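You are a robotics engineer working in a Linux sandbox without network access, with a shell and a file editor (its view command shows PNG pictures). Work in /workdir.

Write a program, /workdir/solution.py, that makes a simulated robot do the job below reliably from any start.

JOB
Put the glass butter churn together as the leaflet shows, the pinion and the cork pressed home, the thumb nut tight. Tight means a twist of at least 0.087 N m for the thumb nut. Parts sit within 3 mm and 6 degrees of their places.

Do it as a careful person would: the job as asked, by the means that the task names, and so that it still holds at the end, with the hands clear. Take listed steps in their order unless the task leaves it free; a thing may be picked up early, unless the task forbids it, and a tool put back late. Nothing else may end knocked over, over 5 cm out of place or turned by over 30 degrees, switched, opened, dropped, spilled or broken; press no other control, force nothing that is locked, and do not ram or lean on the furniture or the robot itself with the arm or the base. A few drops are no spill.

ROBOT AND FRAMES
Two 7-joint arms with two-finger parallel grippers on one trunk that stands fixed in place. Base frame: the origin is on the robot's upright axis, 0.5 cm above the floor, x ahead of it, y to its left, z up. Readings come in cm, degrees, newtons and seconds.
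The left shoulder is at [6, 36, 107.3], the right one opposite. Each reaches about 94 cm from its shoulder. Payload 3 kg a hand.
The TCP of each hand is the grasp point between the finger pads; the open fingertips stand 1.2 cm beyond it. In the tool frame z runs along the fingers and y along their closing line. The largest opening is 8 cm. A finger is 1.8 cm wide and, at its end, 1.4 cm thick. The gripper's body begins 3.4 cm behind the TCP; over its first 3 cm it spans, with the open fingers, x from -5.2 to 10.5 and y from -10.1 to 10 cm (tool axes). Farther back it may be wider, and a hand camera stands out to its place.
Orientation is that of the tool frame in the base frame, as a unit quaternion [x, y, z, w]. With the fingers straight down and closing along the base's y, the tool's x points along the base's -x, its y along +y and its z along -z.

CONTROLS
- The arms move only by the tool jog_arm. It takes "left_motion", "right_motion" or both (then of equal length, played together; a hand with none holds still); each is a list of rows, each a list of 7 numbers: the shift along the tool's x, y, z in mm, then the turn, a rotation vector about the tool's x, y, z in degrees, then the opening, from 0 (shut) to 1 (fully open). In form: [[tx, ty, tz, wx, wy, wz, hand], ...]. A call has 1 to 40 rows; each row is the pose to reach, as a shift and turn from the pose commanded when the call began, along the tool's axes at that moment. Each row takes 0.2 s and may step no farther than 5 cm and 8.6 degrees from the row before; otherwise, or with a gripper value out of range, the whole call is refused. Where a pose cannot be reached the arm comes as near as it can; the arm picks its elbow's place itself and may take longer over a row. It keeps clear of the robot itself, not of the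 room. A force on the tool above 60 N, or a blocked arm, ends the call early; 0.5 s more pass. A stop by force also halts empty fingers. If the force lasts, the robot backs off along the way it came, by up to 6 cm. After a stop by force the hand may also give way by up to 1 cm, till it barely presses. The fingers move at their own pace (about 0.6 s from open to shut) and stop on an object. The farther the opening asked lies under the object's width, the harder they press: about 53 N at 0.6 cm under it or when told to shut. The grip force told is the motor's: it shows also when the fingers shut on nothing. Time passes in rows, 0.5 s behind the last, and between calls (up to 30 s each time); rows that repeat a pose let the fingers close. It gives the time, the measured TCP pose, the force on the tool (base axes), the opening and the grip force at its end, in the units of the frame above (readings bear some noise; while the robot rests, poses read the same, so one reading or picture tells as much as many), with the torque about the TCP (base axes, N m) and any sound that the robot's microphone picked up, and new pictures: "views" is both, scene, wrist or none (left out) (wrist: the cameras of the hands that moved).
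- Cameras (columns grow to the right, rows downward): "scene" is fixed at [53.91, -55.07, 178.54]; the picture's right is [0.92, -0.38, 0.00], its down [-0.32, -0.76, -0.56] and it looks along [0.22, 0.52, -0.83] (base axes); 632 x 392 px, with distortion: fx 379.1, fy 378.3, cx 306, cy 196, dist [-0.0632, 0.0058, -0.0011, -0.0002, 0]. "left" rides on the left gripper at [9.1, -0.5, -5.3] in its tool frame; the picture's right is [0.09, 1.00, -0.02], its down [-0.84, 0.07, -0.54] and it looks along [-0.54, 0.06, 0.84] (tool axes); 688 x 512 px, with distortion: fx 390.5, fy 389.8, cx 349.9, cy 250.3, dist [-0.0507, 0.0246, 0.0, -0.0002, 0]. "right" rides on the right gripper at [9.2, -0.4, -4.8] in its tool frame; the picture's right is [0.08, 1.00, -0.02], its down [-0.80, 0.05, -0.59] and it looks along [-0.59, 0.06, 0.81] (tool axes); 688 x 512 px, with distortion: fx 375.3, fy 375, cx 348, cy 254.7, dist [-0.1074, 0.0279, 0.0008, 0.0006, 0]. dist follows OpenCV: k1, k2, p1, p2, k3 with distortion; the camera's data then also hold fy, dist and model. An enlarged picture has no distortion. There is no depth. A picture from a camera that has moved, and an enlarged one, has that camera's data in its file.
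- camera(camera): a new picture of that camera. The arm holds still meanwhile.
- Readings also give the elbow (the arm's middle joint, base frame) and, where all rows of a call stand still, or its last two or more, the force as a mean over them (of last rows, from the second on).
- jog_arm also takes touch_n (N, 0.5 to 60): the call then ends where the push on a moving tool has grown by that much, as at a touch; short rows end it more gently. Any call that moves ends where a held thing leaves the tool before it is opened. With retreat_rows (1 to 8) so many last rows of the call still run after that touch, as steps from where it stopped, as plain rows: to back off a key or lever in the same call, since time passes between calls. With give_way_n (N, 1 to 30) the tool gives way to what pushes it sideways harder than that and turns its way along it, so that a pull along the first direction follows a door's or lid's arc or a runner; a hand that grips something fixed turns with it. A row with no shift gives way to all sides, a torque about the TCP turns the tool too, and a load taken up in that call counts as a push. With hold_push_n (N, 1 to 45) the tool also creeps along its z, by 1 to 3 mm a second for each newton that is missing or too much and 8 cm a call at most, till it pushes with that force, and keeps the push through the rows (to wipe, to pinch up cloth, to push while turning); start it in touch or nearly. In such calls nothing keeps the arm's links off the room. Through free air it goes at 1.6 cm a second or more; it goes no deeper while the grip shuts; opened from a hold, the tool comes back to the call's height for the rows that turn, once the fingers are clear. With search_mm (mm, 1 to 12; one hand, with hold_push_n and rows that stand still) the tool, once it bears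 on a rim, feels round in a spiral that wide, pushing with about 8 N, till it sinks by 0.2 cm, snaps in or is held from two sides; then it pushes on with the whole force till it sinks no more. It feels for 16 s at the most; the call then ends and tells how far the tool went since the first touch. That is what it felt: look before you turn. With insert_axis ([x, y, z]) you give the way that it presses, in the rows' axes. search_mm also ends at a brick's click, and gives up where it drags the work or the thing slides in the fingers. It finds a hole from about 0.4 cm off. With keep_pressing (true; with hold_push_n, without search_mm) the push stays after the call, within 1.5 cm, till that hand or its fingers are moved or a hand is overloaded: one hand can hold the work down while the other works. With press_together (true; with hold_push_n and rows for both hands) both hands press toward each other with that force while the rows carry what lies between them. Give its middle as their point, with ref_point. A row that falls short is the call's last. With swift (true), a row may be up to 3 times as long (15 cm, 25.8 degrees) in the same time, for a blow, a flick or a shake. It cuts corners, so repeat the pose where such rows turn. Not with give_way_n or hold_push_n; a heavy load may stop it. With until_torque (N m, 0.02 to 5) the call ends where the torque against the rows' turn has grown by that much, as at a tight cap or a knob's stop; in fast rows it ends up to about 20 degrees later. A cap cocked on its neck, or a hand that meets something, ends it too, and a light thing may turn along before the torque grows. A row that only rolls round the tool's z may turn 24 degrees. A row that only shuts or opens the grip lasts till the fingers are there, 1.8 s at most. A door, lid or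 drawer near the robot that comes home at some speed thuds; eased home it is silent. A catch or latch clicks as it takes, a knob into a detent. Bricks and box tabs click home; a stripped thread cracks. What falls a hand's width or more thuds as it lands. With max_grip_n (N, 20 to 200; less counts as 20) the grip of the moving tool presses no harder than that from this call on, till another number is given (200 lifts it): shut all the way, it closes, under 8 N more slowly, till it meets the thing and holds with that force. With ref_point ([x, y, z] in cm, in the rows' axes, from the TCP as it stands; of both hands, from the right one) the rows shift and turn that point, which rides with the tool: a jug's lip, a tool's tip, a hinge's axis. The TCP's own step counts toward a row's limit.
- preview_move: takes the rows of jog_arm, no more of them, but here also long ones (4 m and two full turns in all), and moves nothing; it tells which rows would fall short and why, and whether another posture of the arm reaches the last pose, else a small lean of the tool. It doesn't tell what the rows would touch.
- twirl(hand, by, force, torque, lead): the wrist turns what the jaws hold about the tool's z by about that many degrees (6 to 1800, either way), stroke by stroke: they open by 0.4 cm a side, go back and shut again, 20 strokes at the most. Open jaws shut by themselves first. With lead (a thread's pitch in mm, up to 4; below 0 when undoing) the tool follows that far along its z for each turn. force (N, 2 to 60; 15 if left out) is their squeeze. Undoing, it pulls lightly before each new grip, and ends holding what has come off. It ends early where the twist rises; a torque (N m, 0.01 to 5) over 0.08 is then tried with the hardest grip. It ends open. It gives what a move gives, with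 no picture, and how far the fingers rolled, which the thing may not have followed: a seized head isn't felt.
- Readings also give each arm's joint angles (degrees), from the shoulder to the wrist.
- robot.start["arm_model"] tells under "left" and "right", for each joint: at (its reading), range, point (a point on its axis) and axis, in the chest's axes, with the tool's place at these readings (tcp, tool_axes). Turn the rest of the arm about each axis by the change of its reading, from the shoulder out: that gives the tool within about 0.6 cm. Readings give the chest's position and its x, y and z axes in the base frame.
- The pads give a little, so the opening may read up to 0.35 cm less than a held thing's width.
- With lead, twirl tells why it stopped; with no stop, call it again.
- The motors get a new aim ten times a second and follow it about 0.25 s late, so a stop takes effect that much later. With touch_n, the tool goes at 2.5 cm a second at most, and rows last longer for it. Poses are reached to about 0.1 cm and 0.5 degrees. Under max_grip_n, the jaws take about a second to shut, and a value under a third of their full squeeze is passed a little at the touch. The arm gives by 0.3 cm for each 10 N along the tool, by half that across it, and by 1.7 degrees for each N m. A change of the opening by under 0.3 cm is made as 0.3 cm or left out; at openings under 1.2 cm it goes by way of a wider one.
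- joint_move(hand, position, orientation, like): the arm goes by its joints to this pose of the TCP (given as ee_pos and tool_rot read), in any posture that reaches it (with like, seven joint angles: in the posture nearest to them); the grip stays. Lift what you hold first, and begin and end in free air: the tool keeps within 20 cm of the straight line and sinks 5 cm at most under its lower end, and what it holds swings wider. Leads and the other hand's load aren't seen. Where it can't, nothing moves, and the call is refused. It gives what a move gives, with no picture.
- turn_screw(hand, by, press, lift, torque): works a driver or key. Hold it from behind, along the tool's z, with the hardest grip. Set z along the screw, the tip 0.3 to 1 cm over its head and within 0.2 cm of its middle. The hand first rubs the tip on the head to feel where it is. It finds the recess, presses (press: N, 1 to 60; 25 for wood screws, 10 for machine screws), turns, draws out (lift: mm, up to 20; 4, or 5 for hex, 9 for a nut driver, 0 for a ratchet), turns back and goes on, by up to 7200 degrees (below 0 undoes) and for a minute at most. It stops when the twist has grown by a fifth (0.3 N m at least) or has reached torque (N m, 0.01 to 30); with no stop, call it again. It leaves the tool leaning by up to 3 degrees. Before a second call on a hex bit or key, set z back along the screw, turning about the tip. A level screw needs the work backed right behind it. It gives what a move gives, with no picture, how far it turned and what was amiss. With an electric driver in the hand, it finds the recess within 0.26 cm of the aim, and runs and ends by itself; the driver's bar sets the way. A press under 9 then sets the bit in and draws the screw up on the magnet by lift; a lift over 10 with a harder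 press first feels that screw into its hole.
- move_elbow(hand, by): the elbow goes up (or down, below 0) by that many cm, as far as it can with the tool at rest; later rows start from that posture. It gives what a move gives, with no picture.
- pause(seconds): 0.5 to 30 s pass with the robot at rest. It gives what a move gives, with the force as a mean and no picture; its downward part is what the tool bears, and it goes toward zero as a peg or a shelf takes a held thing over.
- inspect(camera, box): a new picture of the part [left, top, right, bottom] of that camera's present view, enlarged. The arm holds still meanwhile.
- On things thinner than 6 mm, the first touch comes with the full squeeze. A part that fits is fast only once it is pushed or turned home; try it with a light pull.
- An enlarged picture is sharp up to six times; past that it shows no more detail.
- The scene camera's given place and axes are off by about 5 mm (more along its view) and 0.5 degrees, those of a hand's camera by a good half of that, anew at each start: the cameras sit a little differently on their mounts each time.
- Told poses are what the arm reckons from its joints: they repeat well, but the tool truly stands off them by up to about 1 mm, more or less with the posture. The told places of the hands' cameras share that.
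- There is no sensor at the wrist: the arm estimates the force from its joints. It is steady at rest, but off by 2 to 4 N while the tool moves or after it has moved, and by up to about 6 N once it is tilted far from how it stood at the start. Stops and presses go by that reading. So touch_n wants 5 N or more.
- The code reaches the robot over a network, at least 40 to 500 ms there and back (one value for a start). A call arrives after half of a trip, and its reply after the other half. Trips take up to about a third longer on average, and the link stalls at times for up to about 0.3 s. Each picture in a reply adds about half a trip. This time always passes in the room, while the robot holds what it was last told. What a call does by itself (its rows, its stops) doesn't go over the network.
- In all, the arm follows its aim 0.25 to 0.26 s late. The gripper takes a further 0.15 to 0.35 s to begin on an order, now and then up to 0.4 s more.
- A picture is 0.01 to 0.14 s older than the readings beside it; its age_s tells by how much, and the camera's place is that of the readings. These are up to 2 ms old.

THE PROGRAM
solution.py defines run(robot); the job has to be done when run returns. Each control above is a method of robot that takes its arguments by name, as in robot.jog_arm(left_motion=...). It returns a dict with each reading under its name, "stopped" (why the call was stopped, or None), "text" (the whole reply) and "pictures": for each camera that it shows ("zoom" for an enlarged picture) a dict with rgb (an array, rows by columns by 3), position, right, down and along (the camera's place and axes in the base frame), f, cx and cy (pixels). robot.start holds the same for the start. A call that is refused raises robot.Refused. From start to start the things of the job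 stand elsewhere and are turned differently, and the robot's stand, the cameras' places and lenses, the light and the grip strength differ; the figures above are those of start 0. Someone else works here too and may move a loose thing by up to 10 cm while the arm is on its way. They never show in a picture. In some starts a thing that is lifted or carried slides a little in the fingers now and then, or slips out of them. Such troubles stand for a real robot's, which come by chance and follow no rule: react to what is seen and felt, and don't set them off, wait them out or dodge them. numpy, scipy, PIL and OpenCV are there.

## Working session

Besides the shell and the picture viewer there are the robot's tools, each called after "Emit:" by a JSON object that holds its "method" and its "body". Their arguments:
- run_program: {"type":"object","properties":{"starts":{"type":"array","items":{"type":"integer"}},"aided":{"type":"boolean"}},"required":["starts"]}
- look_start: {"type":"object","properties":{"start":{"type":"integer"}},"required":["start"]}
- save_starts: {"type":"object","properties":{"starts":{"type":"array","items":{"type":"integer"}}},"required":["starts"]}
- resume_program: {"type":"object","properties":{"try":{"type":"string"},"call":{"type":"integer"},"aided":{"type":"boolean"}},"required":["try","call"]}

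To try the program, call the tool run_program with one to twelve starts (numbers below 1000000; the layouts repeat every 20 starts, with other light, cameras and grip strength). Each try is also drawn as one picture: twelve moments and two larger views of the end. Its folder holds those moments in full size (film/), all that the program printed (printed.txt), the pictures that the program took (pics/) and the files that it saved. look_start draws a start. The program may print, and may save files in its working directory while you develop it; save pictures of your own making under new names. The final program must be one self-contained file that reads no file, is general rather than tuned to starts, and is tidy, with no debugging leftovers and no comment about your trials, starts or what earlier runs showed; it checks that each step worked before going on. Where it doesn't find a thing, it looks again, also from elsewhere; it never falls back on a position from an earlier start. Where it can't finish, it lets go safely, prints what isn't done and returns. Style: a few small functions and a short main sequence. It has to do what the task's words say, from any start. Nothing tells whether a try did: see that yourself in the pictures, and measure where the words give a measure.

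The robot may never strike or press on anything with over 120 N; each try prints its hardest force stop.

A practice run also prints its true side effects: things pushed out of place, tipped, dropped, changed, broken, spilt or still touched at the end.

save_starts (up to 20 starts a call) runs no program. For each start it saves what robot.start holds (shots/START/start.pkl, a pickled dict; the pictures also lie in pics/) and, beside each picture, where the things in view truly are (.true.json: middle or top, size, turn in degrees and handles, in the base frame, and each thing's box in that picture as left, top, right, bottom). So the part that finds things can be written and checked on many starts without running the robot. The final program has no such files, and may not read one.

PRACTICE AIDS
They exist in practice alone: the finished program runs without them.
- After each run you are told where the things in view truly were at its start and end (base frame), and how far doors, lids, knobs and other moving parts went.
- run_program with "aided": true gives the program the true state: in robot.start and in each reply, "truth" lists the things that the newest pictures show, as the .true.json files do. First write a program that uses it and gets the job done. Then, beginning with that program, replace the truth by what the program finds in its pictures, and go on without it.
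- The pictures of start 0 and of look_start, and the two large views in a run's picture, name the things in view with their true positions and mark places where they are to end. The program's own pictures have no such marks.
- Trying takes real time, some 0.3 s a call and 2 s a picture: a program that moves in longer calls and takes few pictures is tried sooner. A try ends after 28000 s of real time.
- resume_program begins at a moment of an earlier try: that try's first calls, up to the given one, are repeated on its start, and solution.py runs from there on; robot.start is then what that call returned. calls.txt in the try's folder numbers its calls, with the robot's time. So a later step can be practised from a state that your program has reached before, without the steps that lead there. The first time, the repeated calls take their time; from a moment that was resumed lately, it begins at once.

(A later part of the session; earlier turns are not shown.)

```bash
cd /workdir && cat src/30_hand.py src/40_bench.py
```

```text
# ---------------------------------------------------------------- a hand and its camera

@lru_cache
def gripper_points(opening):
    """Points that fill the fingers, the gripper, its camera and the wrist, in the tool frame."""
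    y = opening / 2
    blocks = (((-0.9, 0.9), (y, y + 1.4), (-0.6, 1.1)), ((-1.1, 1.1), (y + 0.3, y + 2), (-1.9, -1)),
              ((-1.1, 1.1), (y + 0.3, y + 2.6), (-3.4, -2.3)), ((-2, 2), (0, 10.3), (-4, -3.4)),
              ((-2.8, 2.8), (0, 10.3), (-9, -5)), ((-5.2, -3.2), (0, 1.6), (-8, -4)),
              ((3.5, 6.5), (0, 2), (-6, -5)), ((7.2, 10.8), (0, 2.4), (-5, -3.4)), ((-4.5, 4.5), (0, 4.5), (-14, -10)))
    grids = [np.meshgrid(*(np.linspace(a, b, int(b - a) + 2) for a, b in block)) for block in blocks]
    half = np.vstack([np.reshape(grid, (3, -1)).T for grid in grids])
    return np.vstack([half, half * [1, -1, 1]])


class Hand:
    """One arm. It keeps the last readings (tcp, axes, gap) and the pose it was sent to (aim, heading, lean)."""

    def __init__(self, robot, side):
        self.robot, self.side = robot, side
        self.outward = 1 if side == "left" else -1
        self.shoulder = np.add(robot.start["chest position"], [6, 36 * self.outward, 0])
        self.read(robot.start)
        self.heading, self.opening = 180 * self.outward, min(self.gap, 8)
        self.accept_pose()
        self.camera_turn, self.camera_shift = np.eye(3), np.zeros(3)
        self.lens = self.look()
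        self.hold = None

    def read(self, reply):
        self.reply = reply
        self.tcp = np.array(reply[self.side + "_ee_pos"], float)
        self.axes = Rotation.from_quat(reply[self.side + "_tool_rot"]).as_matrix()
        self.gap = reply[self.side + "_finger_gap"]
        self.twist = reply[self.side + "_wrist_torque"][2]

    def accept_pose(self):
        """Takes the measured pose as the commanded one."""
        self.aim, self.aim_axes = self.tcp, self.axes
        self.heading += wrap(bearing(self.axes[:, 1]) + 90 - self.heading)
        self.lean = np.degrees(np.arcsin(self.axes[2, 0]))

    def facing(self, point):
        return bearing(point - self.shoulder)

    def spare_reach(self, point, heading, lean):
        """How much farther the wrist could be from the shoulder at this pose."""
        along = attitude(heading, lean)[:, 2]
        wrist = point - 20.7 * along - self.shoulder
        return 71.9 - np.hypot(wrist @ along, norm(np.cross(wrist, along)) - 8.8)

    def headings(self, point, lean):
        """The headings that the wrist can take over a point."""
        return self.facing(point) + self.outward * (np.arange(-40, 76, 5) if lean > 10 else np.arange(-25, 286, 5))

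    @property
    def held(self):
        """The thing in the fingers, in the base frame (`hold` has it in the tool's)."""
        return self.hold and replace(self.hold, foot=self.tcp + self.axes @ self.hold.foot,
                                     axes=self.axes @ self.hold.axes)

    @held.setter
    def held(self, thing):
        self.hold = thing and replace(thing, foot=(thing.foot - self.tcp) @ self.axes, axes=self.axes.T @ thing.axes)

    def row(self, point, axes, opening):
        shift, spin = (point - self.aim) @ self.aim_axes * 10, turn_vector(self.aim_axes.T @ axes)
        return [float(value) for value in (*shift, *spin, opening / 8)]

    def jog(self, rows, **options):
        self.read(self.robot.jog_arm(**{self.side + "_motion": rows}, **options))
        return self.reply["stopped"]

    def move(self, point, heading=None, lean=None, step=3.0, **options):
        """Moves on a straight line, `step` cm a row. Gives the reason if it was stopped on the way."""
        start = np.array([*self.aim, self.heading, self.lean])
        goal = np.array([*point, self.heading if heading is None else heading, self.lean if lean is None else lean])
        count = max(norm((goal - start)[:3]) / step, norm((goal - start)[3:]) / 7.5, 1)
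        stations = np.linspace(start, goal, int(np.ceil(count)) + 1)[1:]
        for leg in np.array_split(stations, len(stations) // 40 + 1):
            stopped = self.jog([self.row(at[:3], attitude(*at[3:]), self.opening) for at in leg], **options)
            if stopped:
                self.heading = min(leg, key=lambda at: norm(at[:3] - self.tcp)
                                   + norm(turn_vector(self.axes.T @ attitude(*at[3:]))))[3]
                self.accept_pose()
                return stopped
            self.aim, (self.heading, self.lean) = leg[-1, :3], leg[-1, 3:]
            self.aim_axes = attitude(self.heading, self.lean)
        if not options and norm(self.aim - self.tcp) > 0.5:
            self.accept_pose()
        return None

    def settle(self, within):
        """Works off the error that the joints' friction leaves at the TCP, or at the foot of what is held."""
        offset = self.hold.foot if self.hold else np.zeros(3)
        for _ in range(6):
            error = self.aim - self.tcp + (self.aim_axes - self.axes) @ offset
            skew = turn_vector(self.aim_axes @ self.axes.T)
            if norm(skew) > 0.8:
                self.jog([self.row(2 * self.aim - self.tcp, turn(skew) @ self.aim_axes, self.opening)])
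            elif norm(error * [1, 1, 0.4]) > within:
                self.jog([self.row(self.aim + 0.8 * error, self.aim_axes, self.opening)])
            else:
                return

    def grip(self, opening, **options):
        self.opening = min(opening, 8)
        self.jog([self.row(self.aim, self.aim_axes, self.opening)] * 2, **options)

    def press(self, force, spin=0):
        """Presses straight down, turns by `spin` under that force, and eases off again."""
        down = [float(value) for value in -UP @ self.aim_axes]
        for push, spins in ((force, np.clip(np.arange(-6, 7), 0, 6) / 6 * spin), (3, np.zeros(5))):
            self.jog([self.row(self.aim, turn(UP * angle) @ self.aim_axes, self.opening) for angle in spins],
                     hold_push_n=push, insert_axis=down)
        self.accept_pose()

    def look(self):
        return View(self.robot.camera(camera=self.side)["pictures"][self.side], self)

    def zoom(self, points, margin):
        """An enlarged picture of these points and a margin around them."""
        lens = self.lens
        points = lens.tcp + (points - self.tcp) @ self.axes @ lens.tool.T
        pixels, margin = lens.project(points), margin * lens.density(points.mean(0))
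        low, high = np.clip([pixels.min(0) - margin, pixels.max(0) + margin], 0, lens.size)
        half = lens.size / 2 * np.clip(max((high - low) / lens.size), 1 / 6, 0.99)
        middle = np.clip((low + high) / 2, half, lens.size - half)
        box = [int(edge) for edge in (*(middle - half), *(middle + half))]
        return View(self.robot.inspect(camera=self.side, box=box)["pictures"]["zoom"], self)

    def calibrate(self):
        """Corrects the camera's told place by where it sees the open finger pads."""
        self.grip(8)
        pads = Thing("pads", self.tcp, np.ones(3), self.axes)
        views = [self.zoom(pads.world([[0.4, 4.8 * side, 0]]), 2) for side in (-1, 1)]
        seen, share = fit(views, place_pads(views, pads), freedom(0.5, 0.5, 0.1, 0.3), reach=12)
        if share > 0.8:
            self.camera_turn, self.camera_shift = seen.axes.T @ self.axes, (self.tcp - seen.foot) @ seen.axes
            self.lens = self.look()
        return share > 0.8
# ---------------------------------------------------------------- the bench

# Places on the counter to look at: x, and y toward the hand's own side.
STATIONS = ((70, 26), (70, 8), (73, 42), (80, 24), (60, 32), (70, -8), (80, 6), (60, 12), (70, 56))


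class Bench:
    """Where the things were last seen, and how a hand looks at them and gets about among them."""

    def __init__(self, robot):
        self.hands = {side: Hand(robot, side) for side in ("left", "right")}
        self.things, self.fitted = {}, []
        self.counter, self.scale = None, np.ones(3)
        self.ceiling = min(hand.tcp[2] for hand in self.hands.values()) - 3

    def cylinders(self, without=None):
        return np.vstack([np.zeros((0, 4))] + [thing.cylinders() for name, thing in self.things.items()
                                               if name != without])

    def lowest(self, hand, point, heading, lean, margin):
        """The lowest height of the TCP over a point at which the hand and its load clear everything."""
        if self.counter is None:
            return self.ceiling
        body = np.vstack([gripper_points(round(hand.gap, 1))] + ([hand.hold.hull()] if hand.hold else []))
        body = body @ attitude(heading, lean).T + at_height(point, 0)
        radii = np.zeros(len(body))
        if hand.hold:
            body = np.vstack([body, at_height(point, 0) + attitude(heading, lean) @ hand.hold.foot])
            radii = np.append(radii, hand.hold.cylinders()[:, 3].max())
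        posts = self.cylinders()
        near = norm(body[:, None, :2] - posts[:, :2]) < radii[:, None] + posts[:, 3] + margin
        ground = np.where(near, posts[:, 2], 0).max(1, initial=self.counter + 2.2)
        return (ground - body[:, 2]).max() + margin / 2

    def travel(self, hand, point, heading, lean):
        """Goes over the things to a point, or to as near above it as is clear."""
        start, goal = np.array([*hand.aim, hand.heading, hand.lean]), np.array([*point, heading, lean])
        span = norm((goal - start)[:2]) + norm((goal - start)[3:]) / 5
        height = max(self.lowest(hand, at[:3], *at[3:], 1.2 if span < 10 else 3.5)
                     for at in np.linspace(start, goal, int(span / 1.5) + 2))
        end = at_height(point, max(point[2], self.lowest(hand, point, heading, lean, 1.2)))
        stopped = hand.aim[2] < height - 0.05 and hand.move(at_height(hand.aim, height))
        stopped = stopped or hand.move(at_height(end, max(height, end[2])), heading, lean)
        stopped = stopped or end[2] < height - 0.05 and hand.move(end)
        if stopped:
            raise Trouble(f"the {hand.side} hand was stopped on its way: {stopped}")

    def park(self, hand):
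        point = np.array([58, 36 * hand.outward, self.ceiling])
        if norm((hand.aim - point)[:2]) > 1:
            self.travel(hand, point, 0, 35)

    def engage(self, side):
        """Gives a hand, with the other one out of its way."""
        self.park(self.hands["left" if side == "right" else "right"])
        return self.hands[side]

    def note(self, thing):
        """Keeps a thing's pose. If the rest of the churn hangs on it, that goes along."""
        old, churn = self.things.get(thing.name), ["jar"] + self.fitted
        self.things[thing.name] = thing
        if old and thing.name == churn[:3][-1]:
            spin = turn(UP * (thing.yaw - old.yaw))
            for other in (self.things[name] for name in churn if name != thing.name):
                other.foot, other.axes = thing.foot + spin @ (other.foot - old.foot), spin @ other.axes

    def glance(self, hand, guess, slack, spread):
        """Looks for a thing near a guess from where the hand is. Gives the thing, or None, and the picture."""
        turned = [replace(guess, axes=guess.axes @ turn(UP * yaw)).hull() for yaw in (0, 90, 180, 270)]
        view = hand.zoom(np.vstack(turned), slack + 0.2)
        others = [thing for thing in (hand.held, *self.things.values()) if thing and thing.name != guess.name]
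        seen, share = recognise(view, guess, slack, spread, others)
        return seen if share > guess.shape.found else None, view

    def spot(self, hand, view, name):
        """Tries the likeliest places for a thing in a wide picture."""
        rests = (STEPS[name].seat[1],) if name in self.fitted else (STEPS[name].rest, 0) if name in STEPS else (0,)
        for rest in rests:
            middle = Thing(name, at_height(view.eye, self.counter + rest * self.scale[2]), self.scale)
            for guess in search(view, middle, 28, 0.25, middle.shape.yaws, count=3):
                in_view = view.shows(guess.hull()) & ~behind_fingers(guess.hull(), view)
                if in_view.mean() > 0.6 and colour_match(view, guess, np.zeros((1, 3)))[0] > 0.2:
                    seen = self.glance(hand, guess, 1.0, freedom(height=0.3))[0]
                    if seen:
                        return seen
        return None

    def overlook(self, hand, place):
        """A wide picture, from high up, with a place on the counter near its middle."""
        heading, lens = hand.facing(place), hand.lens
        to_base = attitude(heading, 40) @ lens.tool.T
        ahead = to_base @ (lens.eye - lens.tcp + 28 * lens.ray(lens.size * [0.5, 0.42]))
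        self.travel(hand, at_height(place - ahead, self.ceiling), heading, 40)
        return hand.look()

    def scan(self, hand, name, others=()):
        """Looks for a thing, and for others on the way, from one place after another."""
        missing, places = [name, *others], [np.array([x, y * hand.outward, 0]) for x, y in STATIONS]
        if name in self.things:
            last = self.things[name].foot
            places = [last] + sorted(places, key=lambda place: norm((place - last)[:2]))
        for place in places:
            view = self.overlook(hand, place)
            for seen in filter(None, [self.spot(hand, view, wanted) for wanted in missing]):
                self.note(seen)
                missing.remove(seen.name)
            if not missing:
                return
        if name in missing:
            raise Trouble(f"could not find the {name}")

    def behold(self, hand, name, point, heading, lean, spread):
        """Looks closely at a thing, with the TCP at a point or above it; hunts for it if it is gone."""
        self.travel(hand, point, heading, lean)
        seen, view = self.glance(hand, self.things[name], 1.0, spread)
        if not seen:
            self.scan(hand, name)
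            raise Trouble(f"the {name} was not where it had been")
        self.note(seen)
        return view

    def examine(self, hand, name, heading, lean, spread):
        """Measures a loose part from two sides, the second with the fingers over it, and checks that it lies still."""
        views, places = [], []
        for back in (4, 0):
            point = grip_point(self.things[name], lean) - level(heading) * back + UP * (2 + back / 2)
            views.append(self.behold(hand, name, point, heading, lean, spread))
            places.append(grip_point(self.things[name], lean))
        if norm((places[1] - places[0])[:2]) > 0.3:
            raise Trouble(f"the {name} does not lie still")
        self.note(fit(views, self.things[name], spread)[0])
        return self.things[name]

    def survey(self):
        """Calibrates the cameras, finds the counter's height and the kit's size, and then every part."""
        left, right = self.hands.values()
        for hand in (right, left):
            calibrated = hand.calibrate()
            self.park(hand)
            if not (calibrated or hand.calibrate()):
                raise Trouble(f"the {hand.side} camera does not see its fingers")
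        views, lid = [], None
        for x, y in STATIONS:
            views.append(self.overlook(left, np.array([x, y, 0])))
            lid = rough_lid(views)
            lid = lid and self.glance(left, fit(views, lid, freedom(height=1, width=0.1))[0], 0.6,
                                      freedom(width=0.05, tallness=0.05))[0]
            if lid:
                break
        else:
            raise Trouble("could not find the lid")
        self.take_measure(lid)
        self.scan(left, "paddle", ["jar"])
        for name, spread in (("lid", freedom(height=0.5, width=0.01, tallness=0.05)),
                             ("paddle", freedom(height=0.03, tallness=0.03))):
            self.take_measure(self.examine(left, name, left.facing(self.things[name].foot), 35, spread))

    def take_measure(self, part):
        """Takes the kit's size and the counter's height from a part that stands on its board."""
        self.scale, self.counter = part.scale, part.foot[2] - STEPS[part.name].rest * part.scale[2]
        self.ceiling = self.counter + 25
        self.note(part)
        for name, thing in self.things.items():
            rest = STEPS[name].rest if name in STEPS else 0
            thing.scale, thing.foot = self.scale, at_height(thing.foot, self.counter + rest * self.scale[2])
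```

```bash
cd /workdir && cat src/50_job.py; cat dev/log.py dev/rec.py dev/resume.py dev/build.py dev/ed.py dev/sum.sh dev/f.sh dev/show.py dev/lib.py
```

```text
# ---------------------------------------------------------------- choosing how to hold the hand

def seat_of(bench, name):
    """A part as it is to sit on its base."""
    step = STEPS[name]
    base = bench.things[step.base]
    yaw = base.yaw
    if name == "lid":   # its stud is to point away from the hand that will turn the nut
        hand = nearer_hand(bench)
        yaw = hand.facing(base.foot) + 15 * hand.outward
    foot = base.foot + (level(base.yaw) * step.seat[0] + UP * step.seat[1]) * bench.scale
    return Thing(name, foot, bench.scale, turn(UP * yaw))


def nearer_hand(bench):
    return min(bench.hands.values(), key=lambda hand: norm(bench.things["jar"].foot - hand.shoulder))


def opening_for(part):
    return round(max(STEPS[part.name].width * part.scale[0] + 1.1, 2.6), 1)


def strain(bench, hand, part, heading, lean, rise):
    """How awkward a grip is: crowded, near the end of the arm's reach (up to `rise` above it), or askew."""
    point = grip_point(part, lean)
    posts = np.vstack([bench.cylinders(without=part.name), part.cylinders()])
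    posts = posts[norm(posts[:, :2] - grip_point(part, 0)[:2]) > posts[:, 3]]
    body = point + gripper_points(opening_for(part)) @ attitude(heading, lean).T
    room = np.maximum(norm(body[:, None, :2] - posts[:, :2]) - posts[:, 3], body[:, 2:] - posts[:, 2]).min(0)
    spare = min(hand.spare_reach(point + UP * z, heading, lean) for z in (0, rise))
    return (10 * (room.min(initial=9) < 0.1 or spare < 0.2) + 0.4 * (np.maximum(1.2 - room, 0) ** 2).sum()
            + 0.2 * max(2.5 - spare, 0) + abs(heading - hand.facing(point)) * (lean + 3) / 8000)


def plan(bench, hand, part, goal, leans, any_turn):
    """The least awkward way to bring a part to a goal: strain, lean, heading to take it, heading to leave it."""
    rise = 15 if part.name == "paddle" else 8 if part.name == "lid" else 4
    options = []
    for lean in leans:
        takes, leaves = hand.headings(part.foot, lean), hand.headings(goal.foot, lean)
        costs = np.add.outer([strain(bench, hand, part, heading, lean, rise) for heading in takes],
                             [strain(bench, hand, goal, heading, lean, rise) for heading in leaves])
        if not any_turn:
            costs += (wrap(leaves - takes[:, None] - goal.yaw + part.yaw) / (25 if part.name == "lid" else 8)) ** 2
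        take, leave = np.unravel_index(costs.argmin(), costs.shape)
        options.append((costs.min() + 0.01 * abs(lean - leans[0]), lean, takes[take], leaves[leave]))
    return min(options)


# ---------------------------------------------------------------- handling a part

def check_hold(hand):
    """Measures how the part sits in the fingers."""
    part = hand.held
    if hand.gap < 0.5 * STEPS[part.name].width:
        raise Trouble(f"the {part.name} is not in the fingers")
    view = hand.zoom(part.hull(), 0.6)
    yaws = (0, -5, 5, -10, 10) if part.shape.wires or part.shape.turns else (0,)
    guesses = [part.swung(UP * yaw, grip_point(part, hand.lean)) for yaw in yaws]
    seen, share = max((fit([view], search(view, guess, 0.4, 0.05)[0], freedom(0.3, 0.3, 3), reach=12)
                       for guess in guesses), key=lambda found: found[1])
    if share < 0.4:
        raise Trouble(f"the {part.name} does not sit well in the fingers")
    hand.held = seen


def straddle(hand, point):
    """Lowers the open fingers round a part."""
    hand.move(at_height(point, hand.aim[2]))
    if hand.move(point, step=0.5, touch_n=10):
        raise Trouble("the fingers met something on their way down")
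    hand.settle(0.07)


def pick(bench, hand, name, heading, lean):
    hand.grip(opening_for(bench.things[name]))
    part = bench.examine(hand, name, heading, lean, freedom(height=0.2, tilt=0.5))
    straddle(hand, grip_point(part, lean))
    hand.held = bench.things.pop(name)
    hand.grip(0, max_grip_n=STEPS[name].squeeze)
    hand.move(hand.aim + UP * 2.5, step=0.8)
    check_hold(hand)


def pose_for(hand, goal, heading, keyed):
    """The TCP's place, heading and lean that stand the held part upright at a goal."""
    lean = np.degrees(np.arctan2(hand.hold.axes[0, 2], -hand.hold.axes[2, 2]))
    lean = hand.lean if abs(lean - hand.lean) < 1 else lean
    if keyed:
        heading += wrap(goal.yaw - bearing(attitude(heading, lean) @ hand.hold.axes[:, 0]))
    return goal.foot - attitude(heading, lean) @ hand.hold.foot, heading, lean


def lower(hand, height):
    """Lowers the held part till it bears on something. Gives how far above this height its foot stays."""
    for _ in range(2):
        hand.move(hand.aim - UP * (hand.held.foot[2] - height + 0.4), step=0.25, touch_n=7)
        if hand.held.foot[2] - height < 0.15:
            break
    return hand.held.foot[2] - height


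def release(bench, hand):
    part = hand.held
    hand.grip(opening_for(part))
    hand.accept_pose()
    hand.held = None
    bench.things[part.name] = part
    hand.move(hand.aim + UP * 2.5, step=1)


def turn_round(bench, hand, name, yaw):
    """Lifts a part with the hand upright and puts it down again, turned toward a yaw."""
    goal = replace(bench.things[name], axes=turn(UP * yaw))
    _, lean, take, leave = plan(bench, hand, bench.things[name], goal, (0,), any_turn=False)
    pick(bench, hand, name, take, lean)
    point, leave, lean = pose_for(hand, goal, leave, keyed=False)
    bench.travel(hand, point, leave, lean)
    lower(hand, goal.foot[2])
    release(bench, hand)


def take_up(bench, hand, name):
    """Picks a part up so that it can be fitted. Gives the heading to fit it with."""
    leans, keyed = (35, 41, 47), bool(SHAPES[name].turns)
    for _ in range(3):
        part, seat = bench.things[name], seat_of(bench, name)
        least, _, best_take, best_leave = plan(bench, hand, replace(part, axes=seat.axes), seat, leans, any_turn=True)
        cost, lean, take, leave = plan(bench, hand, part, seat, leans, any_turn=not keyed)
        if cost < least + 1:
            break
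        turn_round(bench, hand, name, seat.yaw + best_take - best_leave)
    pick(bench, hand, name, take, lean)
    return leave


# ---------------------------------------------------------------- fitting a part

def find_entry(bench, hand, name, heading):
    """Looks past the held part at the point where it has to be threaded on."""
    step, seat = STEPS[name], seat_of(bench, name)
    point, heading, lean = pose_for(hand, seat, heading, keyed=name == "wheel")
    back = 2.8 + hand.hold.cylinders()[:, 3].max()
    point = point + UP * ((step.entry - step.seat[1]) * bench.scale[2] + 1.5) - level(heading) * back
    bench.behold(hand, step.base, point, heading, lean, freedom(height=0.04, tilt=2 * (step.base == "paddle")))
    entry = bench.things[step.base].world([step.seat[0], 0, step.entry])
    if step.seat[0] == STUD:
        stud = Thing("stud", bench.things["lid"].world([STUD, 0, 0]), bench.scale)
        stud, share = recognise(hand.zoom(entry[None], 1.2), stud, 0.15, freedom(0.1, 0.02))
        return stud.world([0, 0, step.entry]) if share > stud.shape.found else entry
    return entry


def thread_on(bench, hand, name, heading):
    """Brings the held part over its place and down onto it."""
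    for trial in range(5):
        entry = find_entry(bench, hand, name, heading) + (trial > 1) * 0.1 * level(trial * 120)
        seat = seat_of(bench, name)
        above = replace(seat, foot=entry + UP * 0.4)
        bench.travel(hand, *pose_for(hand, above, heading, keyed=name == "wheel"))
        check_hold(hand)
        point, heading, lean = pose_for(hand, above, heading, keyed=name == "wheel")
        hand.move(at_height(point, hand.aim[2]), heading, lean)
        if not hand.move(point, step=0.5, touch_n=10):
            hand.settle(0.03)
            if name == "lid" and not hand.move(hand.aim - UP * 2.7, step=0.25, touch_n=8):
                hand.move(hand.aim + at_height(seat.foot - entry, -1), step=0.3, touch_n=10)   # rights the paddle
            if lower(hand, seat.foot[2]) < (0.8 if STEPS[name].press else 0.6):
                return
        hand.move(at_height(hand.aim, max(point[2], hand.aim[2]) + 0.5), step=0.5)
    raise Trouble(f"the {name} does not go on")


def check_seat(bench, hand, name):
    """Looks whether a part sits in its place."""
    base, heading = STEPS[name].base, hand.heading
    point = at_height(bench.things[base].foot, hand.aim[2] + 2) - level(heading) * 5
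    bench.behold(hand, base if name != "lid" else name, point, heading, hand.lean, freedom(height=0.04))
    seat = seat_of(bench, name)
    seen = bench.glance(hand, seat, 0.6, freedom(height=0.3, tilt=2))[0]
    say("SEAT", name, seen and (seen.foot - seat.foot, round(seen.tilt, 1)))
    bench.things[name] = seen or seat


def install(bench, name):
    hand = bench.engage(STEPS[name].side)
    unknown = [other for other in STEPS if other not in bench.things and STEPS[other].side == hand.side]
    if not hand.hold:
        if name in unknown:
            bench.scan(hand, name, unknown[1:])
        hand.bound = take_up(bench, hand, name)
    thread_on(bench, hand, name, hand.bound)
    if STEPS[name].press:
        hand.press(STEPS[name].press)
        say("PRESSED", hand.held.foot - seat_of(bench, name).foot)
    release(bench, hand)
    bench.fitted.append(name)
    check_seat(bench, hand, name)


# ---------------------------------------------------------------- the thumb nut

PITCH, NUT_HOME = 0.125, 4.75


def straddle_nut(bench, hand):
    """Puts the open fingers round the nut. Gives the point that they turn about."""
    hand.grip(opening_for(bench.things["nut"]))
    heading = bench.things["wheel"].yaw
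    for name, back, up in (("lid", 4, 5), ("wheel", 0, 4)):
        point = seat_of(bench, "nut").foot + UP * up - level(heading) * back
        bench.behold(hand, name, point, heading, 35, freedom(height=0.05))
    centre = at_height(bench.things["wheel"].foot, bench.things["lid"].world([0, 0, NUT_HOME + 0.45])[2] + 1.42)
    straddle(hand, centre)
    return centre


def churn_swing(bench, hand):
    """How far the churn has turned clockwise round the held nut since it was last seen."""
    wheel = bench.things["wheel"]
    seen = bench.glance(hand, wheel, 0.25, freedom(0.3, 0.05, 0.5))[0]
    if not seen:
        raise Trouble("the churn is no longer under the fingers")
    swing = wrap(wheel.yaw - seen.yaw)
    bench.note(bench.things["lid"].swung(-UP * swing, wheel.foot))
    return swing


def screw_nut(bench):
    """Runs the nut down in strokes that keep clear of the crank handle.

    The free churn starts to turn along when the nut seats. The nut is then turned on under a press that
    brakes the jar on the counter, and is tight when it drags the churn round against that brake too.
    """
    hand = bench.engage(nearer_hand(bench).side)
    centre, opening = straddle_nut(bench, hand), hand.opening
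    half = min(np.degrees(np.arccos((1.62 / bench.scale[0] + 0.32) / HANDLE)), 37.5)
    thread = 360 * (STEPS["nut"].seat[1] - NUT_HOME) * bench.scale[2] / PITCH
    turned, seated, tight = 0, False, False
    while not tight and turned < 1.5 * thread:
        hand.move(centre, bench.things["wheel"].yaw + half, 35)
        hand.settle(0.12)
        hand.grip(0, max_grip_n=50)
        while not tight and (room := hand.heading - bench.things["wheel"].yaw + half) > (20 if seated else 10):
            angle = 20 if seated else room if turned < 0.75 * thread else room / np.ceil(room / 22)
            if seated:
                hand.press(25, -angle)
            else:
                hand.move(hand.aim - UP * PITCH * angle / 360, hand.heading - angle)
            swing = churn_swing(bench, hand)
            turned += angle - swing
            tight, seated = seated and swing > 13, swing > 6
            say(f"turned {turned:.0f}/{thread:.0f} by {angle:.0f} swing {swing:.0f} tw {hand.twist} rel {wrap(TRUTH['nut']['yaw']-TRUTH['lid']['yaw'])} lid {TRUTH['lid']['yaw']} wh {wrap(TRUTH['wheel']['yaw']-TRUTH['lid']['yaw'])} z {TRUTH['nut']['foot_top_z'][0]}" if TRUTH else f"turned {turned:.0f}/{thread:.0f} by {angle:.0f} swing {swing:.0f} tw {hand.twist}")
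        hand.grip(opening)
    hand.move(hand.aim + UP * 3, step=1)
    if not tight:
        raise Trouble("the nut does not get tight")


def recover(bench):
    """Looks for what has left the fingers."""
    for hand in bench.hands.values():
        if hand.hold and hand.gap < 0.5 * STEPS[hand.hold.name].width:
            name = hand.hold.name
            release(bench, hand)
            bench.scan(hand, name)


def perform(bench, name):
    for _ in range(5):
        try:
            return screw_nut(bench) if name == "screw" else install(bench, name)
        except Trouble as trouble:
            print(trouble)
            recover(bench)
    raise Trouble(f"gave up on the {name}")


ORDER = ("paddle", "lid", "pinion", "wheel", "washer", "nut", "screw", "cork")


def run(robot):
    bench = Bench(robot)
    bench.survey()
    for name in ORDER:
        perform(bench, name)
    bench.park(bench.hands["right"])
# ---- dev: logging
import time as _time
FITS=[]; DEPTH=[0]; CLOCK=[0,None]
LOG=open('log.txt','w'); _print=print
def say(*a): _print(f'{CLOCK[0]:4.0f} #{CLOCK[1].n}'+' '*DEPTH[0],*a,file=LOG,flush=True)
def print(*a): say('PRINT',*a)
def _fmt(x):
    if isinstance(x,Thing):
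        s=f'{x.name}{x.foot} y{x.yaw:.0f} t{x.tilt:.1f}'
        if x.name in TRUTH and 'jar' in TRUTH: t=true_thing(x.name); s+=f' ERR{x.foot-t.foot} y{wrap(x.yaw-t.yaw):.0f} t{TRUTH[x.name]["tilt"]}'
        return s
    if isinstance(x,(float,np.floating)): return f'{x:.2f}'
    if isinstance(x,(tuple,list)): return ' '.join(_fmt(y) for y in x)
    if isinstance(x,View): return f'v{x.index}'
    if isinstance(x,(Bench,Hand)) or x is None or isinstance(x,np.ndarray) and x.size>3: return ''
    return str(x)
def _trace(owner,name,enter=False,extra=None):
    f=owner[name] if isinstance(owner,dict) else getattr(owner,name)
    def g(*a,**k):
        if enter: say('>',name,_fmt(a)); DEPTH[0]+=1
        try: r=f(*a,**k)
        finally: DEPTH[0]-=enter
        if not enter: say(name,_fmt(r),extra(*a,**k) if extra else '')
        return r
    owner.__setitem__(name,g) if isinstance(owner,dict) else setattr(owner,name,g)
_fit=fit
def fit(views,guess,spread,others=(),reach=8):
    t,q=_fit(views,guess,spread,others,reach); FITS.append(([v.index for v in views],dict(vars(t)),q,[dict(vars(o)) for o in others],dict(vars(guess)))); return t,q
def _best(): return f'q{max(f[2] for f in FITS if f[0]==FITS[-1][0]):.2f} v{FITS[-1][0]}'
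_jog=Hand.jog
def _j(self,rows,**k):
    r=_jog(self,rows,**k); CLOCK[0]=self.reply['time']; heard=[l for l in self.reply['text'].split('\n') if l.startswith('heard')]
    if r or heard or 'hold_push_n' in k: say('  jog',k.keys()-{'insert_axis'},str(r).replace('the force on the tool changed by as much as was asked','touch').replace('stopped in ','').split(';')[0][:110],*heard,self.tcp,'fz',self.reply[self.side+'_wrist_force'][2],'tw',self.twist,'gap',self.gap)
    return r
Hand.jog=_j
G=globals()
for n in ('install','turn_round','pick','thread_on','check_seat','screw_nut','recover','put_back'):
    if n in G: _trace(G,n,True)
for n in ('plan','lower','rough_lid'): _trace(G,n)
_trace(G,'find_entry',extra=lambda b,h,n,*a:(_best(),true_thing(STEPS[n].base).world([STEPS[n].seat[0],0,STEPS[n].entry]) if TRUTH else ''))
_trace(G,'check_hold',extra=lambda h,*a:f'{_fmt(h.held)} {_best()} gap {h.gap} in hand {h.hold.foot}')
_trace(Bench,'glance',extra=lambda b,h,g,*a:f'({g.name} q{FITS[-1][2]:.2f})'+(f' true {TRUTH[g.name]["centre"]} t{TRUTH[g.name]["tilt"]}' if FITS[-1][2]<.5 and g.name in TRUTH else '')); _trace(Bench,'examine'); _trace(Bench,'scan',True)
_trace(Bench,'take_measure',extra=lambda b,p:f'{b.counter:.2f} {b.scale*100}'+(f' true {true_thing("jar").foot[2]} {true_thing("jar").scale*100}' if 'jar' in TRUTH else ''))
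_settle=Hand.settle
def _s(h,w):
    n=CLOCK[1].n; _settle(h,w)
    if w<.1: say('settle',w,CLOCK[1].n-n)
Hand.settle=_s
_trace(Hand,'calibrate',extra=lambda h:(h.camera_shift,_best()))
def _pack(o):
    if isinstance(o,(Bench,Hand,Thing,View)): return ('@',type(o).__name__,{k:_pack(v) for k,v in vars(o).items() if k not in('robot','reply','rgb','smooth')})
    if isinstance(o,dict): return {k:_pack(v) for k,v in o.items()}
    if isinstance(o,np.ndarray): return ('@','arr',o.tolist())
    return o.item() if isinstance(o,np.generic) else o
def _unpack(o):
    if isinstance(o,tuple) and o[:1]==('@',):
        if o[1]=='arr': return np.array(o[2])
        x=object.__new__(G[o[1]]); vars(x).update(_unpack(o[2])); return x
    return {k:_unpack(v) for k,v in o.items()} if isinstance(o,dict) else o
_perform=perform
def perform(bench,name):
    open('states.txt','a').write(repr((name,CLOCK[1].n,_pack(bench),TRUTH))+'\n'); return _perform(bench,name)
STATE=None
def _resume(robot):
    name,robot.n,b,T=STATE; TRUTH.update(T); bench=_unpack(b)
    for h in bench.hands.values(): h.robot=robot; h.reply=robot.start
    for n in ORDER[ORDER.index(name):][:STEPCOUNT]: perform(bench,n)
    for h in bench.hands.values(): bench.park(h)
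_run=run
def run(robot):
    CLOCK[1]=robot=Spy(robot); t0=_time.process_time()
    try: (_resume if STATE else _run)(robot)
    except Exception as e:
        import traceback; say('CRASH',repr(e),[f.name for f in traceback.extract_tb(e.__traceback__) if f.name!='g']); _print('CRASH',repr(e))
    finally:
        say('END cpu',round(_time.process_time()-t0),'pics',len(REC)); pickle.dump(REC,open('rec.pkl','wb')); pickle.dump(FITS,open('fits.pkl','wb'))
# ---- dev: record views and truth
import pickle
np.set_printoptions(suppress=True, precision=2, linewidth=200)
REC=[]; TRUTH={}; TAG=['']
def _key(n): return n.split()[-1].replace('bung','cork') if 'board' not in n else n.split()[1]+'board'
def _truth(r):
    for t in r.get('truth',[]) or []: TRUTH[_key(t['name'])]=t
    return r
class Spy:
    def __init__(s,robot): s._r=robot; s.start=_truth(robot.start); s.Refused=robot.Refused; s.n=0
    def __getattr__(s,k):
        def f(**kw): s.n+=1; return _truth(getattr(s._r,k)(**kw))
        return f
_vinit=View.__init__
def _v(self,picture,hand):
    _vinit(self,picture,hand); self.index=len(REC)
    pic=dict(picture); pic['png']=cv2.imencode('.png',np.asarray(pic.pop('rgb'),np.uint8))[1]
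    REC.append(dict(pic=pic,side=hand.side,p=hand.tcp,R=hand.axes,gap=hand.gap,tint=0,cal=(hand.camera_turn,hand.camera_shift),tag=TAG[0],T=dict(TRUTH)))
View.__init__=_v
def true_thing(n,T=TRUTH):
    t=T[n]; sx=T['jar']['size'][0]/11.6; sz=T['jar']['size'][2]/13.16
    return Thing(n,np.array([*t['centre'][:2],t['foot_top_z'][0]]),np.array([sx,sx,sz]),turn(UP*t['yaw']))
"""resume.py RUN STEP [count]: builds solution.py to go on from the start of STEP of that run; prints the call number"""
import sys,subprocess
st=[l for l in open(f'/workdir/runs/{sys.argv[1]}/states.txt') if l.startswith(f"('{sys.argv[2]}'")][0]
open('/tmp/state.py','w').write(f'STATE={st}STEPCOUNT={(sys.argv[3:] or [99])[0]}\n')
subprocess.run('python3 dev/build.py dev/rec.py dev/log.py /tmp/state.py'.split()+sys.argv[4:]); print('call',eval(st)[1])
"""python3 dev/build.py [extra files...] : concatenate src/*.py (+ dev add-ons) into solution.py"""
import sys,glob
files=sorted(glob.glob('/workdir/src/*.py'))+sys.argv[1:]
s='\n\n'.join(open(f).read() for f in files)
compile(s,'solution.py','exec'); open('/workdir/solution.py','w').write(s); print(len(s.split('\n')),'lines')
def sub(path,a,b):
    path='/workdir/'+{'t':'src/10_things.py','v':'src/20_vision.py','h':'src/30_hand.py','b':'src/40_bench.py','j':'src/50_job.py'}.get(path,path)
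    s=open(path).read(); assert s.count(a)==1,(path,s.count(a),a); open(path,'w').write(s.replace(a,b))
def setdef(path,name,text):
    """replace a top-level or method def by name"""
    import re
    path='/workdir/'+{'t':'src/10_things.py','v':'src/20_vision.py','h':'src/30_hand.py','b':'src/40_bench.py','j':'src/50_job.py'}.get(path,path)
    L=open(path).read().split('\n'); i=[k for k,l in enumerate(L) if re.match(r'\s*def '+name+r'\(',l)]; assert len(i)==1,(name,i); i=i[0]
    ind=len(L[i])-len(L[i].lstrip()); j=i+1
    while j<len(L) and (not L[j].strip() or len(L[j])-len(L[j].lstrip())>ind): j+=1
    while not L[j-1].strip(): j-=1
    L[i:j]=text.strip('\n').split('\n') if text.strip() else []
    open(path,'w').write('\n'.join(L))
for r in runs/$1*; do echo "== $r $(grep END $r/log.txt | tr -s ' ')"; grep -E 'PRINT|CRASH|left the tool|crack' $r/log.txt | tr -s ' ' | cut -c1-130 | head -${2:-6}; grep -E 'SEAT|PRESSED' $r/log.txt | sed -E 's/.*(SEAT|PRESSED) //; s/array|np.float64|[(),]//g' | tr -s ' ' | tr '\n' ';'; echo; done
# f.sh RUN from to n [exclude]
sed -n "/$2/,/$3/p" runs/$1/log.txt | grep -v " plan ${5:+\|$5}" | sed 's/ in hand/ ih/; s/(right hand): //; s/(left hand): //; s/  */ /g; s/\[ /[/g; s/array//; s/ t0 / /' | head -$4 | cut -c1-${W:-135}; echo
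"""show.py run view... : draws the best fits on recorded views"""
exec(open('/workdir/dev/lib.py').read())
run=sys.argv[1]; R=load(run); F=pickle.load(open(f'/workdir/runs/{run}/fits.pkl','rb')); ims=[]
for a in sys.argv[2:]:
    i=int(a.rstrip('r')); f=[x for x in F if x[0]==[i]]
    if f and a[-1]!='r': b=max(f,key=lambda x:x[2]); ims.append(draw(view(R[i]),[Thing(**b[1])],[Thing(**o) for o in b[3]],f'{i} {b[1]["name"]} {b[2]:.2f}'))
    else: ims.append(draw(view(R[i]),[],text=str(i)))
n=len(ims); cv2.imwrite('/tmp/a.png',mont(ims,2 if n in(2,4) else 3 if n<10 else 4,.7 if n<5 else .6 if n<10 else .5))
import glob,sys,pickle,json,time
sys.path.insert(0,'/workdir/dev')
from mont import mont
for _f in sorted(glob.glob('/workdir/src/*.py')): exec(compile(open(_f).read(),_f,'exec'))
np.set_printoptions(suppress=True, precision=2, linewidth=200)
exec(open('/workdir/dev/viz.py').read())
```

```bash
cd /workdir && ls runs | tail -12; ls runs/021_start47; bash dev/sum.sh 021; cat dev/viz.py
```

```text
019_start41
019_start42
019_start43
020_start41
021_start44
021_start45
021_start46
021_start47
021_start48
021_start49
021_start50
021_start51
calls.txt
film
film.png
fits.pkl
log.txt
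pics
printed.txt
rec.pkl
solution.py
states.txt
== runs/021_start44  369 #354 END cpu 54 pics 149
 281 #256 PRINT could not find the lid
 292 #268 PRINT the lid was not where it had been
 324 #305 PRINT could not find the lid
 336 #317 PRINT the lid was not where it had been
 369 #354 PRINT could not find the lid
 369 #354 CRASH Trouble('gave up on the washer') ['run', 'run', 'perform', 'perform']
paddle [ 0. -0.06 -0.12] 0.2;lid [ 0.1 -0.01 0.25] 0.2;[-0.01 0.08 -0.05];pinion [-0.08 -0.03 0.08] 0.1;wheel [-0.02 0.01 0.22] 1.1;
== runs/021_start45  233 #208 END cpu 14 pics 62
 233 #208 CRASH Refused('row 1 steps farther than a row can; nothing moved') ['run', 'run', 'perform', 'perform', 'install', 'thre
paddle [ 0.06 -0.02 0.22] 0.3;lid [0.06 0.01 0.32] 0.2;[ 0.08 0. -0.49];pinion [0.06 0.01 0.07] 0.6;wheel [-0.11 -0.06 0.14] 0.1;
== runs/021_start46  299 #262 END cpu 45 pics 117
 186 #157 PRINT the wheel does not sit well in the fingers
 193 #164 PRINT the wheel does not sit well in the fingers
 227 #197 PRINT could not find the lid
 264 #229 PRINT could not find the lid
 299 #262 PRINT could not find the lid
 299 #262 CRASH Trouble('gave up on the wheel') ['run', 'run', 'perform', 'perform']
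paddle [-0.07 -0.06 -0.18] 0.3;lid [0.04 0.01 0.16] 0.3;[ 0.1 0.04 -0.02];pinion [-0.05 -0.07 0.05] 0.2;
== runs/021_start47  741 #586 END cpu 30 pics 164
paddle None;lid [-0.05 -0.05 0.03] 0.1;[-0.01 0.05 -0.14];pinion [-0.03 -0.07 -0.02] 0.2;wheel [0.08 0.43 0.08] 1.3;washer None;nut [ 0.05 -0.06 0.22] 1.4;[-0.03 0.05 0.4 ];cork [0.32 0.12 0.4 ] 0.6;
== runs/021_start48  324 #301 END cpu 32 pics 112
 269 #233 PRINT the lid was not where it had been
 285 #253 PRINT the lid was not where it had been
 301 #272 PRINT the lid was not where it had been
 316 #293 PRINT the lid was not where it had been
 324 #301 PRINT the lid was not where it had been
 324 #301 CRASH Trouble('gave up on the washer') ['run', 'run', 'perform', 'perform']
paddle [ 0.1 -0.02 -0.14] 0.2;lid [ 0.02 -0.05 0.13] 0.1;[ 0.06 0.02 -0.23];pinion [-0.04 -0.1 -0.05] 0.5;wheel [-0.08 -0.05 0.14] 1.1;
== runs/021_start49  339 #264 END cpu 24 pics 85
 305 #231 PRINT the lid was not where it had been
 312 #238 PRINT the lid was not where it had been
 323 #250 PRINT the lid was not where it had been
 331 #257 PRINT the lid was not where it had been
 339 #264 PRINT the lid was not where it had been
 339 #264 CRASH Trouble('gave up on the washer') ['run', 'run', 'perform', 'perform']
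paddle [ 0.1 0.09 -0.13] 4.2;lid None;[-0.01 0.13 -0.08];pinion [-0.02 -0.06 0.01] 0.6;wheel [-0.07 -0.04 0.17] 0.7;
== runs/021_start50  391 #359 END cpu 40 pics 126
 168 #159 PRINT could not find the lid
 343 #316 PRINT could not find the lid
 391 #359 CRASH Refused('row 1 steps farther than a row can; nothing moved') ['run', 'run', 'perform', 'perform', 'screw_nut', '_s
paddle [-0.12 -0.06 -0.01] 5.1;lid None;[ 0.01 0.15 -0.13];pinion [-0.04 -0. 0.02] 0.3;wheel [-0.09 -0.06 0.16] 1.4;washer [-0.07 0.04 0.12] 0.2;nut None;
== runs/021_start51  125 #112 END cpu 27 pics 75
 70 #54 jog set() row 5 (left hand): the held thing left the tool heard: thud [ 70.83 49.52 128.53] fz -0.4 tw -0.02 gap 0.0
 70 #54 PRINT the left hand was stopped on its way: stopped in row 5 (left hand): the held thing left the tool; the commanded pose
 125 #112 CRASH Trouble('could not find the paddle') ['run', 'run', 'perform', 'perform', 'recover', 'scan']

from types import SimpleNamespace as NS
def mkview(d,cal=None,tint=np.zeros(2)):
    h=NS(tcp=np.array(d['p']),axes=np.array(d['R']),gap=d['gap'],tint=tint,camera_turn=np.eye(3),camera_shift=np.zeros(3))
    if cal is not None: h.camera_turn,h.camera_shift=cal
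    return View(d['pic'],h)
def draw(view,things,others=(),text=''):
    im=np.clip(view.rgb[...,::-1],0,255).astype(np.uint8).copy()
    for t in things:
        pts,_=outline(t,view,7/view.density(t.foot),others)
        for u in view.project(t.world(pts)):
            if np.all(abs(u)<5000): cv2.circle(im,(int(u[0]*8),int(u[1]*8)),8,(0,255,255),-1,cv2.LINE_AA,3)
    cv2.putText(im,text,(5,22),0,.7,(0,0,0),4); cv2.putText(im,text,(5,22),0,.7,(255,255,255),1)
    return im
def load(run):
    R=pickle.load(open(f'/workdir/runs/{run}/rec.pkl','rb'))
    return R
def view(d,cal=None,tint=None):
    pic=dict(d['pic'],rgb=cv2.imdecode(d['pic']['png'],1))
    return mkview(dict(d,pic=pic),d['cal'] if cal is None else cal,d['tint'] if tint is None else tint)
def true_thing(n,T):
    t=T[n]; sx=T['jar']['size'][0]/11.6; sz=T['jar']['size'][2]/13.16
    return Thing(n,np.array([*t['centre'][:2],t['foot_top_z'][0]]),np.array([sx,sx,sz]),turn(UP*t['yaw']))
NOCAL=(np.eye(3),np.zeros(3))
def tint_of(R,side):
    return np.median(np.vstack([chroma(view(d).rgb)[:300].reshape(-1,2) for d in R if d['tag']=='survey' and d['side']==side]),0)
def zooms(R,n): return [d for d in R if d['tag']==n and 'dist' not in d['pic']]
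STARTS=[20,21,22,23,25,30,33,36]
```

View /workdir/start0/pics/000_scene.png

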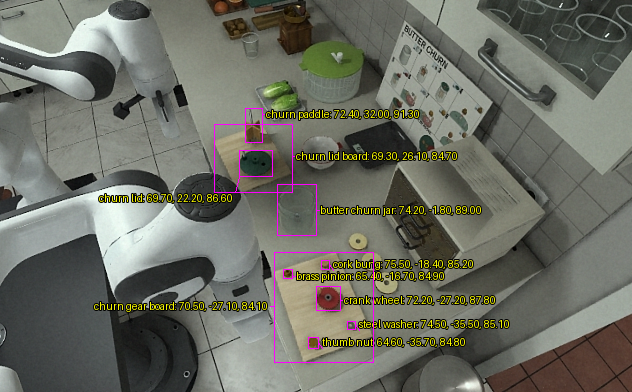

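```bash
cd /workdir && W=170 bash dev/f.sh 021_start47 "install  washer" "turned" 70
```

```text
 216 #183 > install washer
 216 #183 > pick washer 4.46 35
 223 #187 glance washer[72.46 -30.88 88.83] y0 t0.0 ERR[-0.04 0.02 0.03] y0 v60 (washer q0.89)
 224 #189 glance washer[72.46 -30.91 88.85] y0 t0.1 ERR[-0.04 -0.01 0.05] y0 v61 (washer q0.97)
 224 #189 examine washer[72.46 -30.91 88.85] y-0 t0.1 ERR[-0.04 -0.01 0.05] y-0 
 227 #192 settle 0.07 1
 231 #195 check_hold washer[72.45 -31.01 91.28] y-0 t1.2 ERR[0.05 -0.01 0.08] y-0 t1 q0.98 v[62] gap 1.88 ih [-0.41 -0.01 0.64]
 231 #195 > thread_on washer 2.12
 236 #199 glance lid[72.26 1.13 99.04] y-19 t0.1 ERR[-0.04 0.03 0.04] y-8 v63 (lid q0.76)
 236 #200 find_entry [76.08 -0.18 104.82] ('q0.10 v[64]', ([76.28, 0.33, 104.75]))
 239 #203 check_hold washer[76.13 -0.3 109.36] y-2 t1.1 ERR[0.03 0. 0.06] y-0 t1 q1.00 v[65] gap 1.88 ih [-0.39 -0.01 0.65]
 248 #211 settle 0.03 6
 249 #212 jog {'touch_n'} row 5 touch [75.96 -0.14 105.56] fz 3.5 tw -0.03 gap 1.88
 251 #213 jog {'touch_n'} row 4 touch [76. -0.18 105.56] fz 2.6 tw -0.03 gap 1.88
 251 #213 lower 1.33 
 255 #218 glance lid[72.3 1.15 99.02] y37 t0.1 ERR[-0. 0.05 0.02] y48 v66 (lid q0.58)
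 255 #219 find_entry [75.54 3.55 104.81] ('q0.04 v[67]', ([76.28, 0.33, 104.75]))
 258 #222 check_hold washer[75.56 3.59 109.35] y-3 t0.8 ERR[0.06 -0.01 0.05] y0 t1 q0.99 v[68] gap 1.88 ih [-0.42 0.02 0.68]
 266 #230 settle 0.03 6
 269 #231 jog {'touch_n'} row 9 touch [75.43 3.62 104.54] fz 1.7 tw 0.04 gap 1.88
 270 #232 jog {'touch_n'} row 3 touch [75.47 3.55 104.55] fz 2.9 tw 0.1 gap 1.88
 270 #232 lower 0.29 
 272 #233 jog set() None heard: thud [75.45 3.56 104.57] fz 2.4 tw 0.08 gap 3.05
 273 #234 > check_seat washer
 276 #238 glance lid[72.32 0.97 99.01] y-15 t0.1 ERR[0.02 -0.13 0.01] y-4 v69 (lid q0.61)
 276 #239 glance v70 (washer q0.22) true [75.5, 3.5, 103.9] t1
 276 #239 SEAT washer None
 276 #239 > install nut
 276 #239 > pick nut 3.61 35
 284 #243 glance nut[62.49 -32.51 87.81] y-0 t0.0 ERR[-0.01 -0.01 0.01] y176 v71 (nut q0.58)
 285 #245 glance nut[62.44 -32.5 87.72] y0 t0.5 ERR[-0.06 0. -0.08] y176 v72 (nut q0.72)
 285 #245 examine nut[62.45 -32.5 87.76] y1 t0.9 ERR[-0.05 -0. -0.04] y177 
 289 #248 settle 0.07 1
 292 #251 check_hold nut[62.44 -32.53 90.3 ] y1 t1.5 ERR[-0.06 -0.03 2.5 ] y177 q0.65 v[73] gap 2.38 ih [-0.98 0.03 1.28]
 292 #251 > thread_on nut 12.08
 298 #255 glance lid[72.31 0.97 99.03] y-17 t0.1 ERR[0.01 -0.13 0.03] y-6 v74 (lid q0.79)
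 298 #256 find_entry [76.23 -0.11 104.82] ('q0.76 v[75]', ([76.28, 0.33, 104.75]))
 300 #259 check_hold nut[76.15 -0.15 109.34] y9 t0.5 ERR[13.65 32.35 21.54] y-175 q0.57 v[76] gap 2.38 ih [-1.02 -0.05 1.29]
 307 #265 settle 0.03 4
 309 #266 jog {'touch_n'} row 5 touch [76.28 -0.16 106.3 ] fz 2.9 tw -0.01 gap 2.38
 309 #266 lower 0.14 
 312 #268 > check_seat nut
 314 #271 glance lid[72.39 1.02 98.99] y-17 t0.1 ERR[0.09 -0.08 -0.01] y-6 v77 (lid q0.87)
 314 #272 glance nut[76.29 -0.21 104.7 ] y-17 t1.4 ERR[13.79 32.29 16.9 ] y159 v78 (nut q0.75)
 314 #272 SEAT nut (([0.05, -0.06, 0.22]), np.float64(1.4))
 314 #272 > screw_nut 
 323 #277 glance lid[72.41 0.93 99.02] y-17 t0.1 ERR[0.11 -0.17 0.02] y-6 v79 (lid q0.80)
 325 #279 glance wheel[76.25 -0.26 102.17] y-13 t1.3 ERR[-0.05 -0.56 0.07] y-2 v80 (wheel q0.86)
 329 #282 settle 0.07 1
 334 #286 glance wheel[76.33 -0.29 102.25] y-15 t1.2 ERR[0.03 -0.59 0.15] y-4 v81 (wheel q0.76)
 334 #286 turned 70/2105 by 72 swing 2 tw 0.36 rel -165.0 lid -11.0 wh 0.0 z 87.8
```

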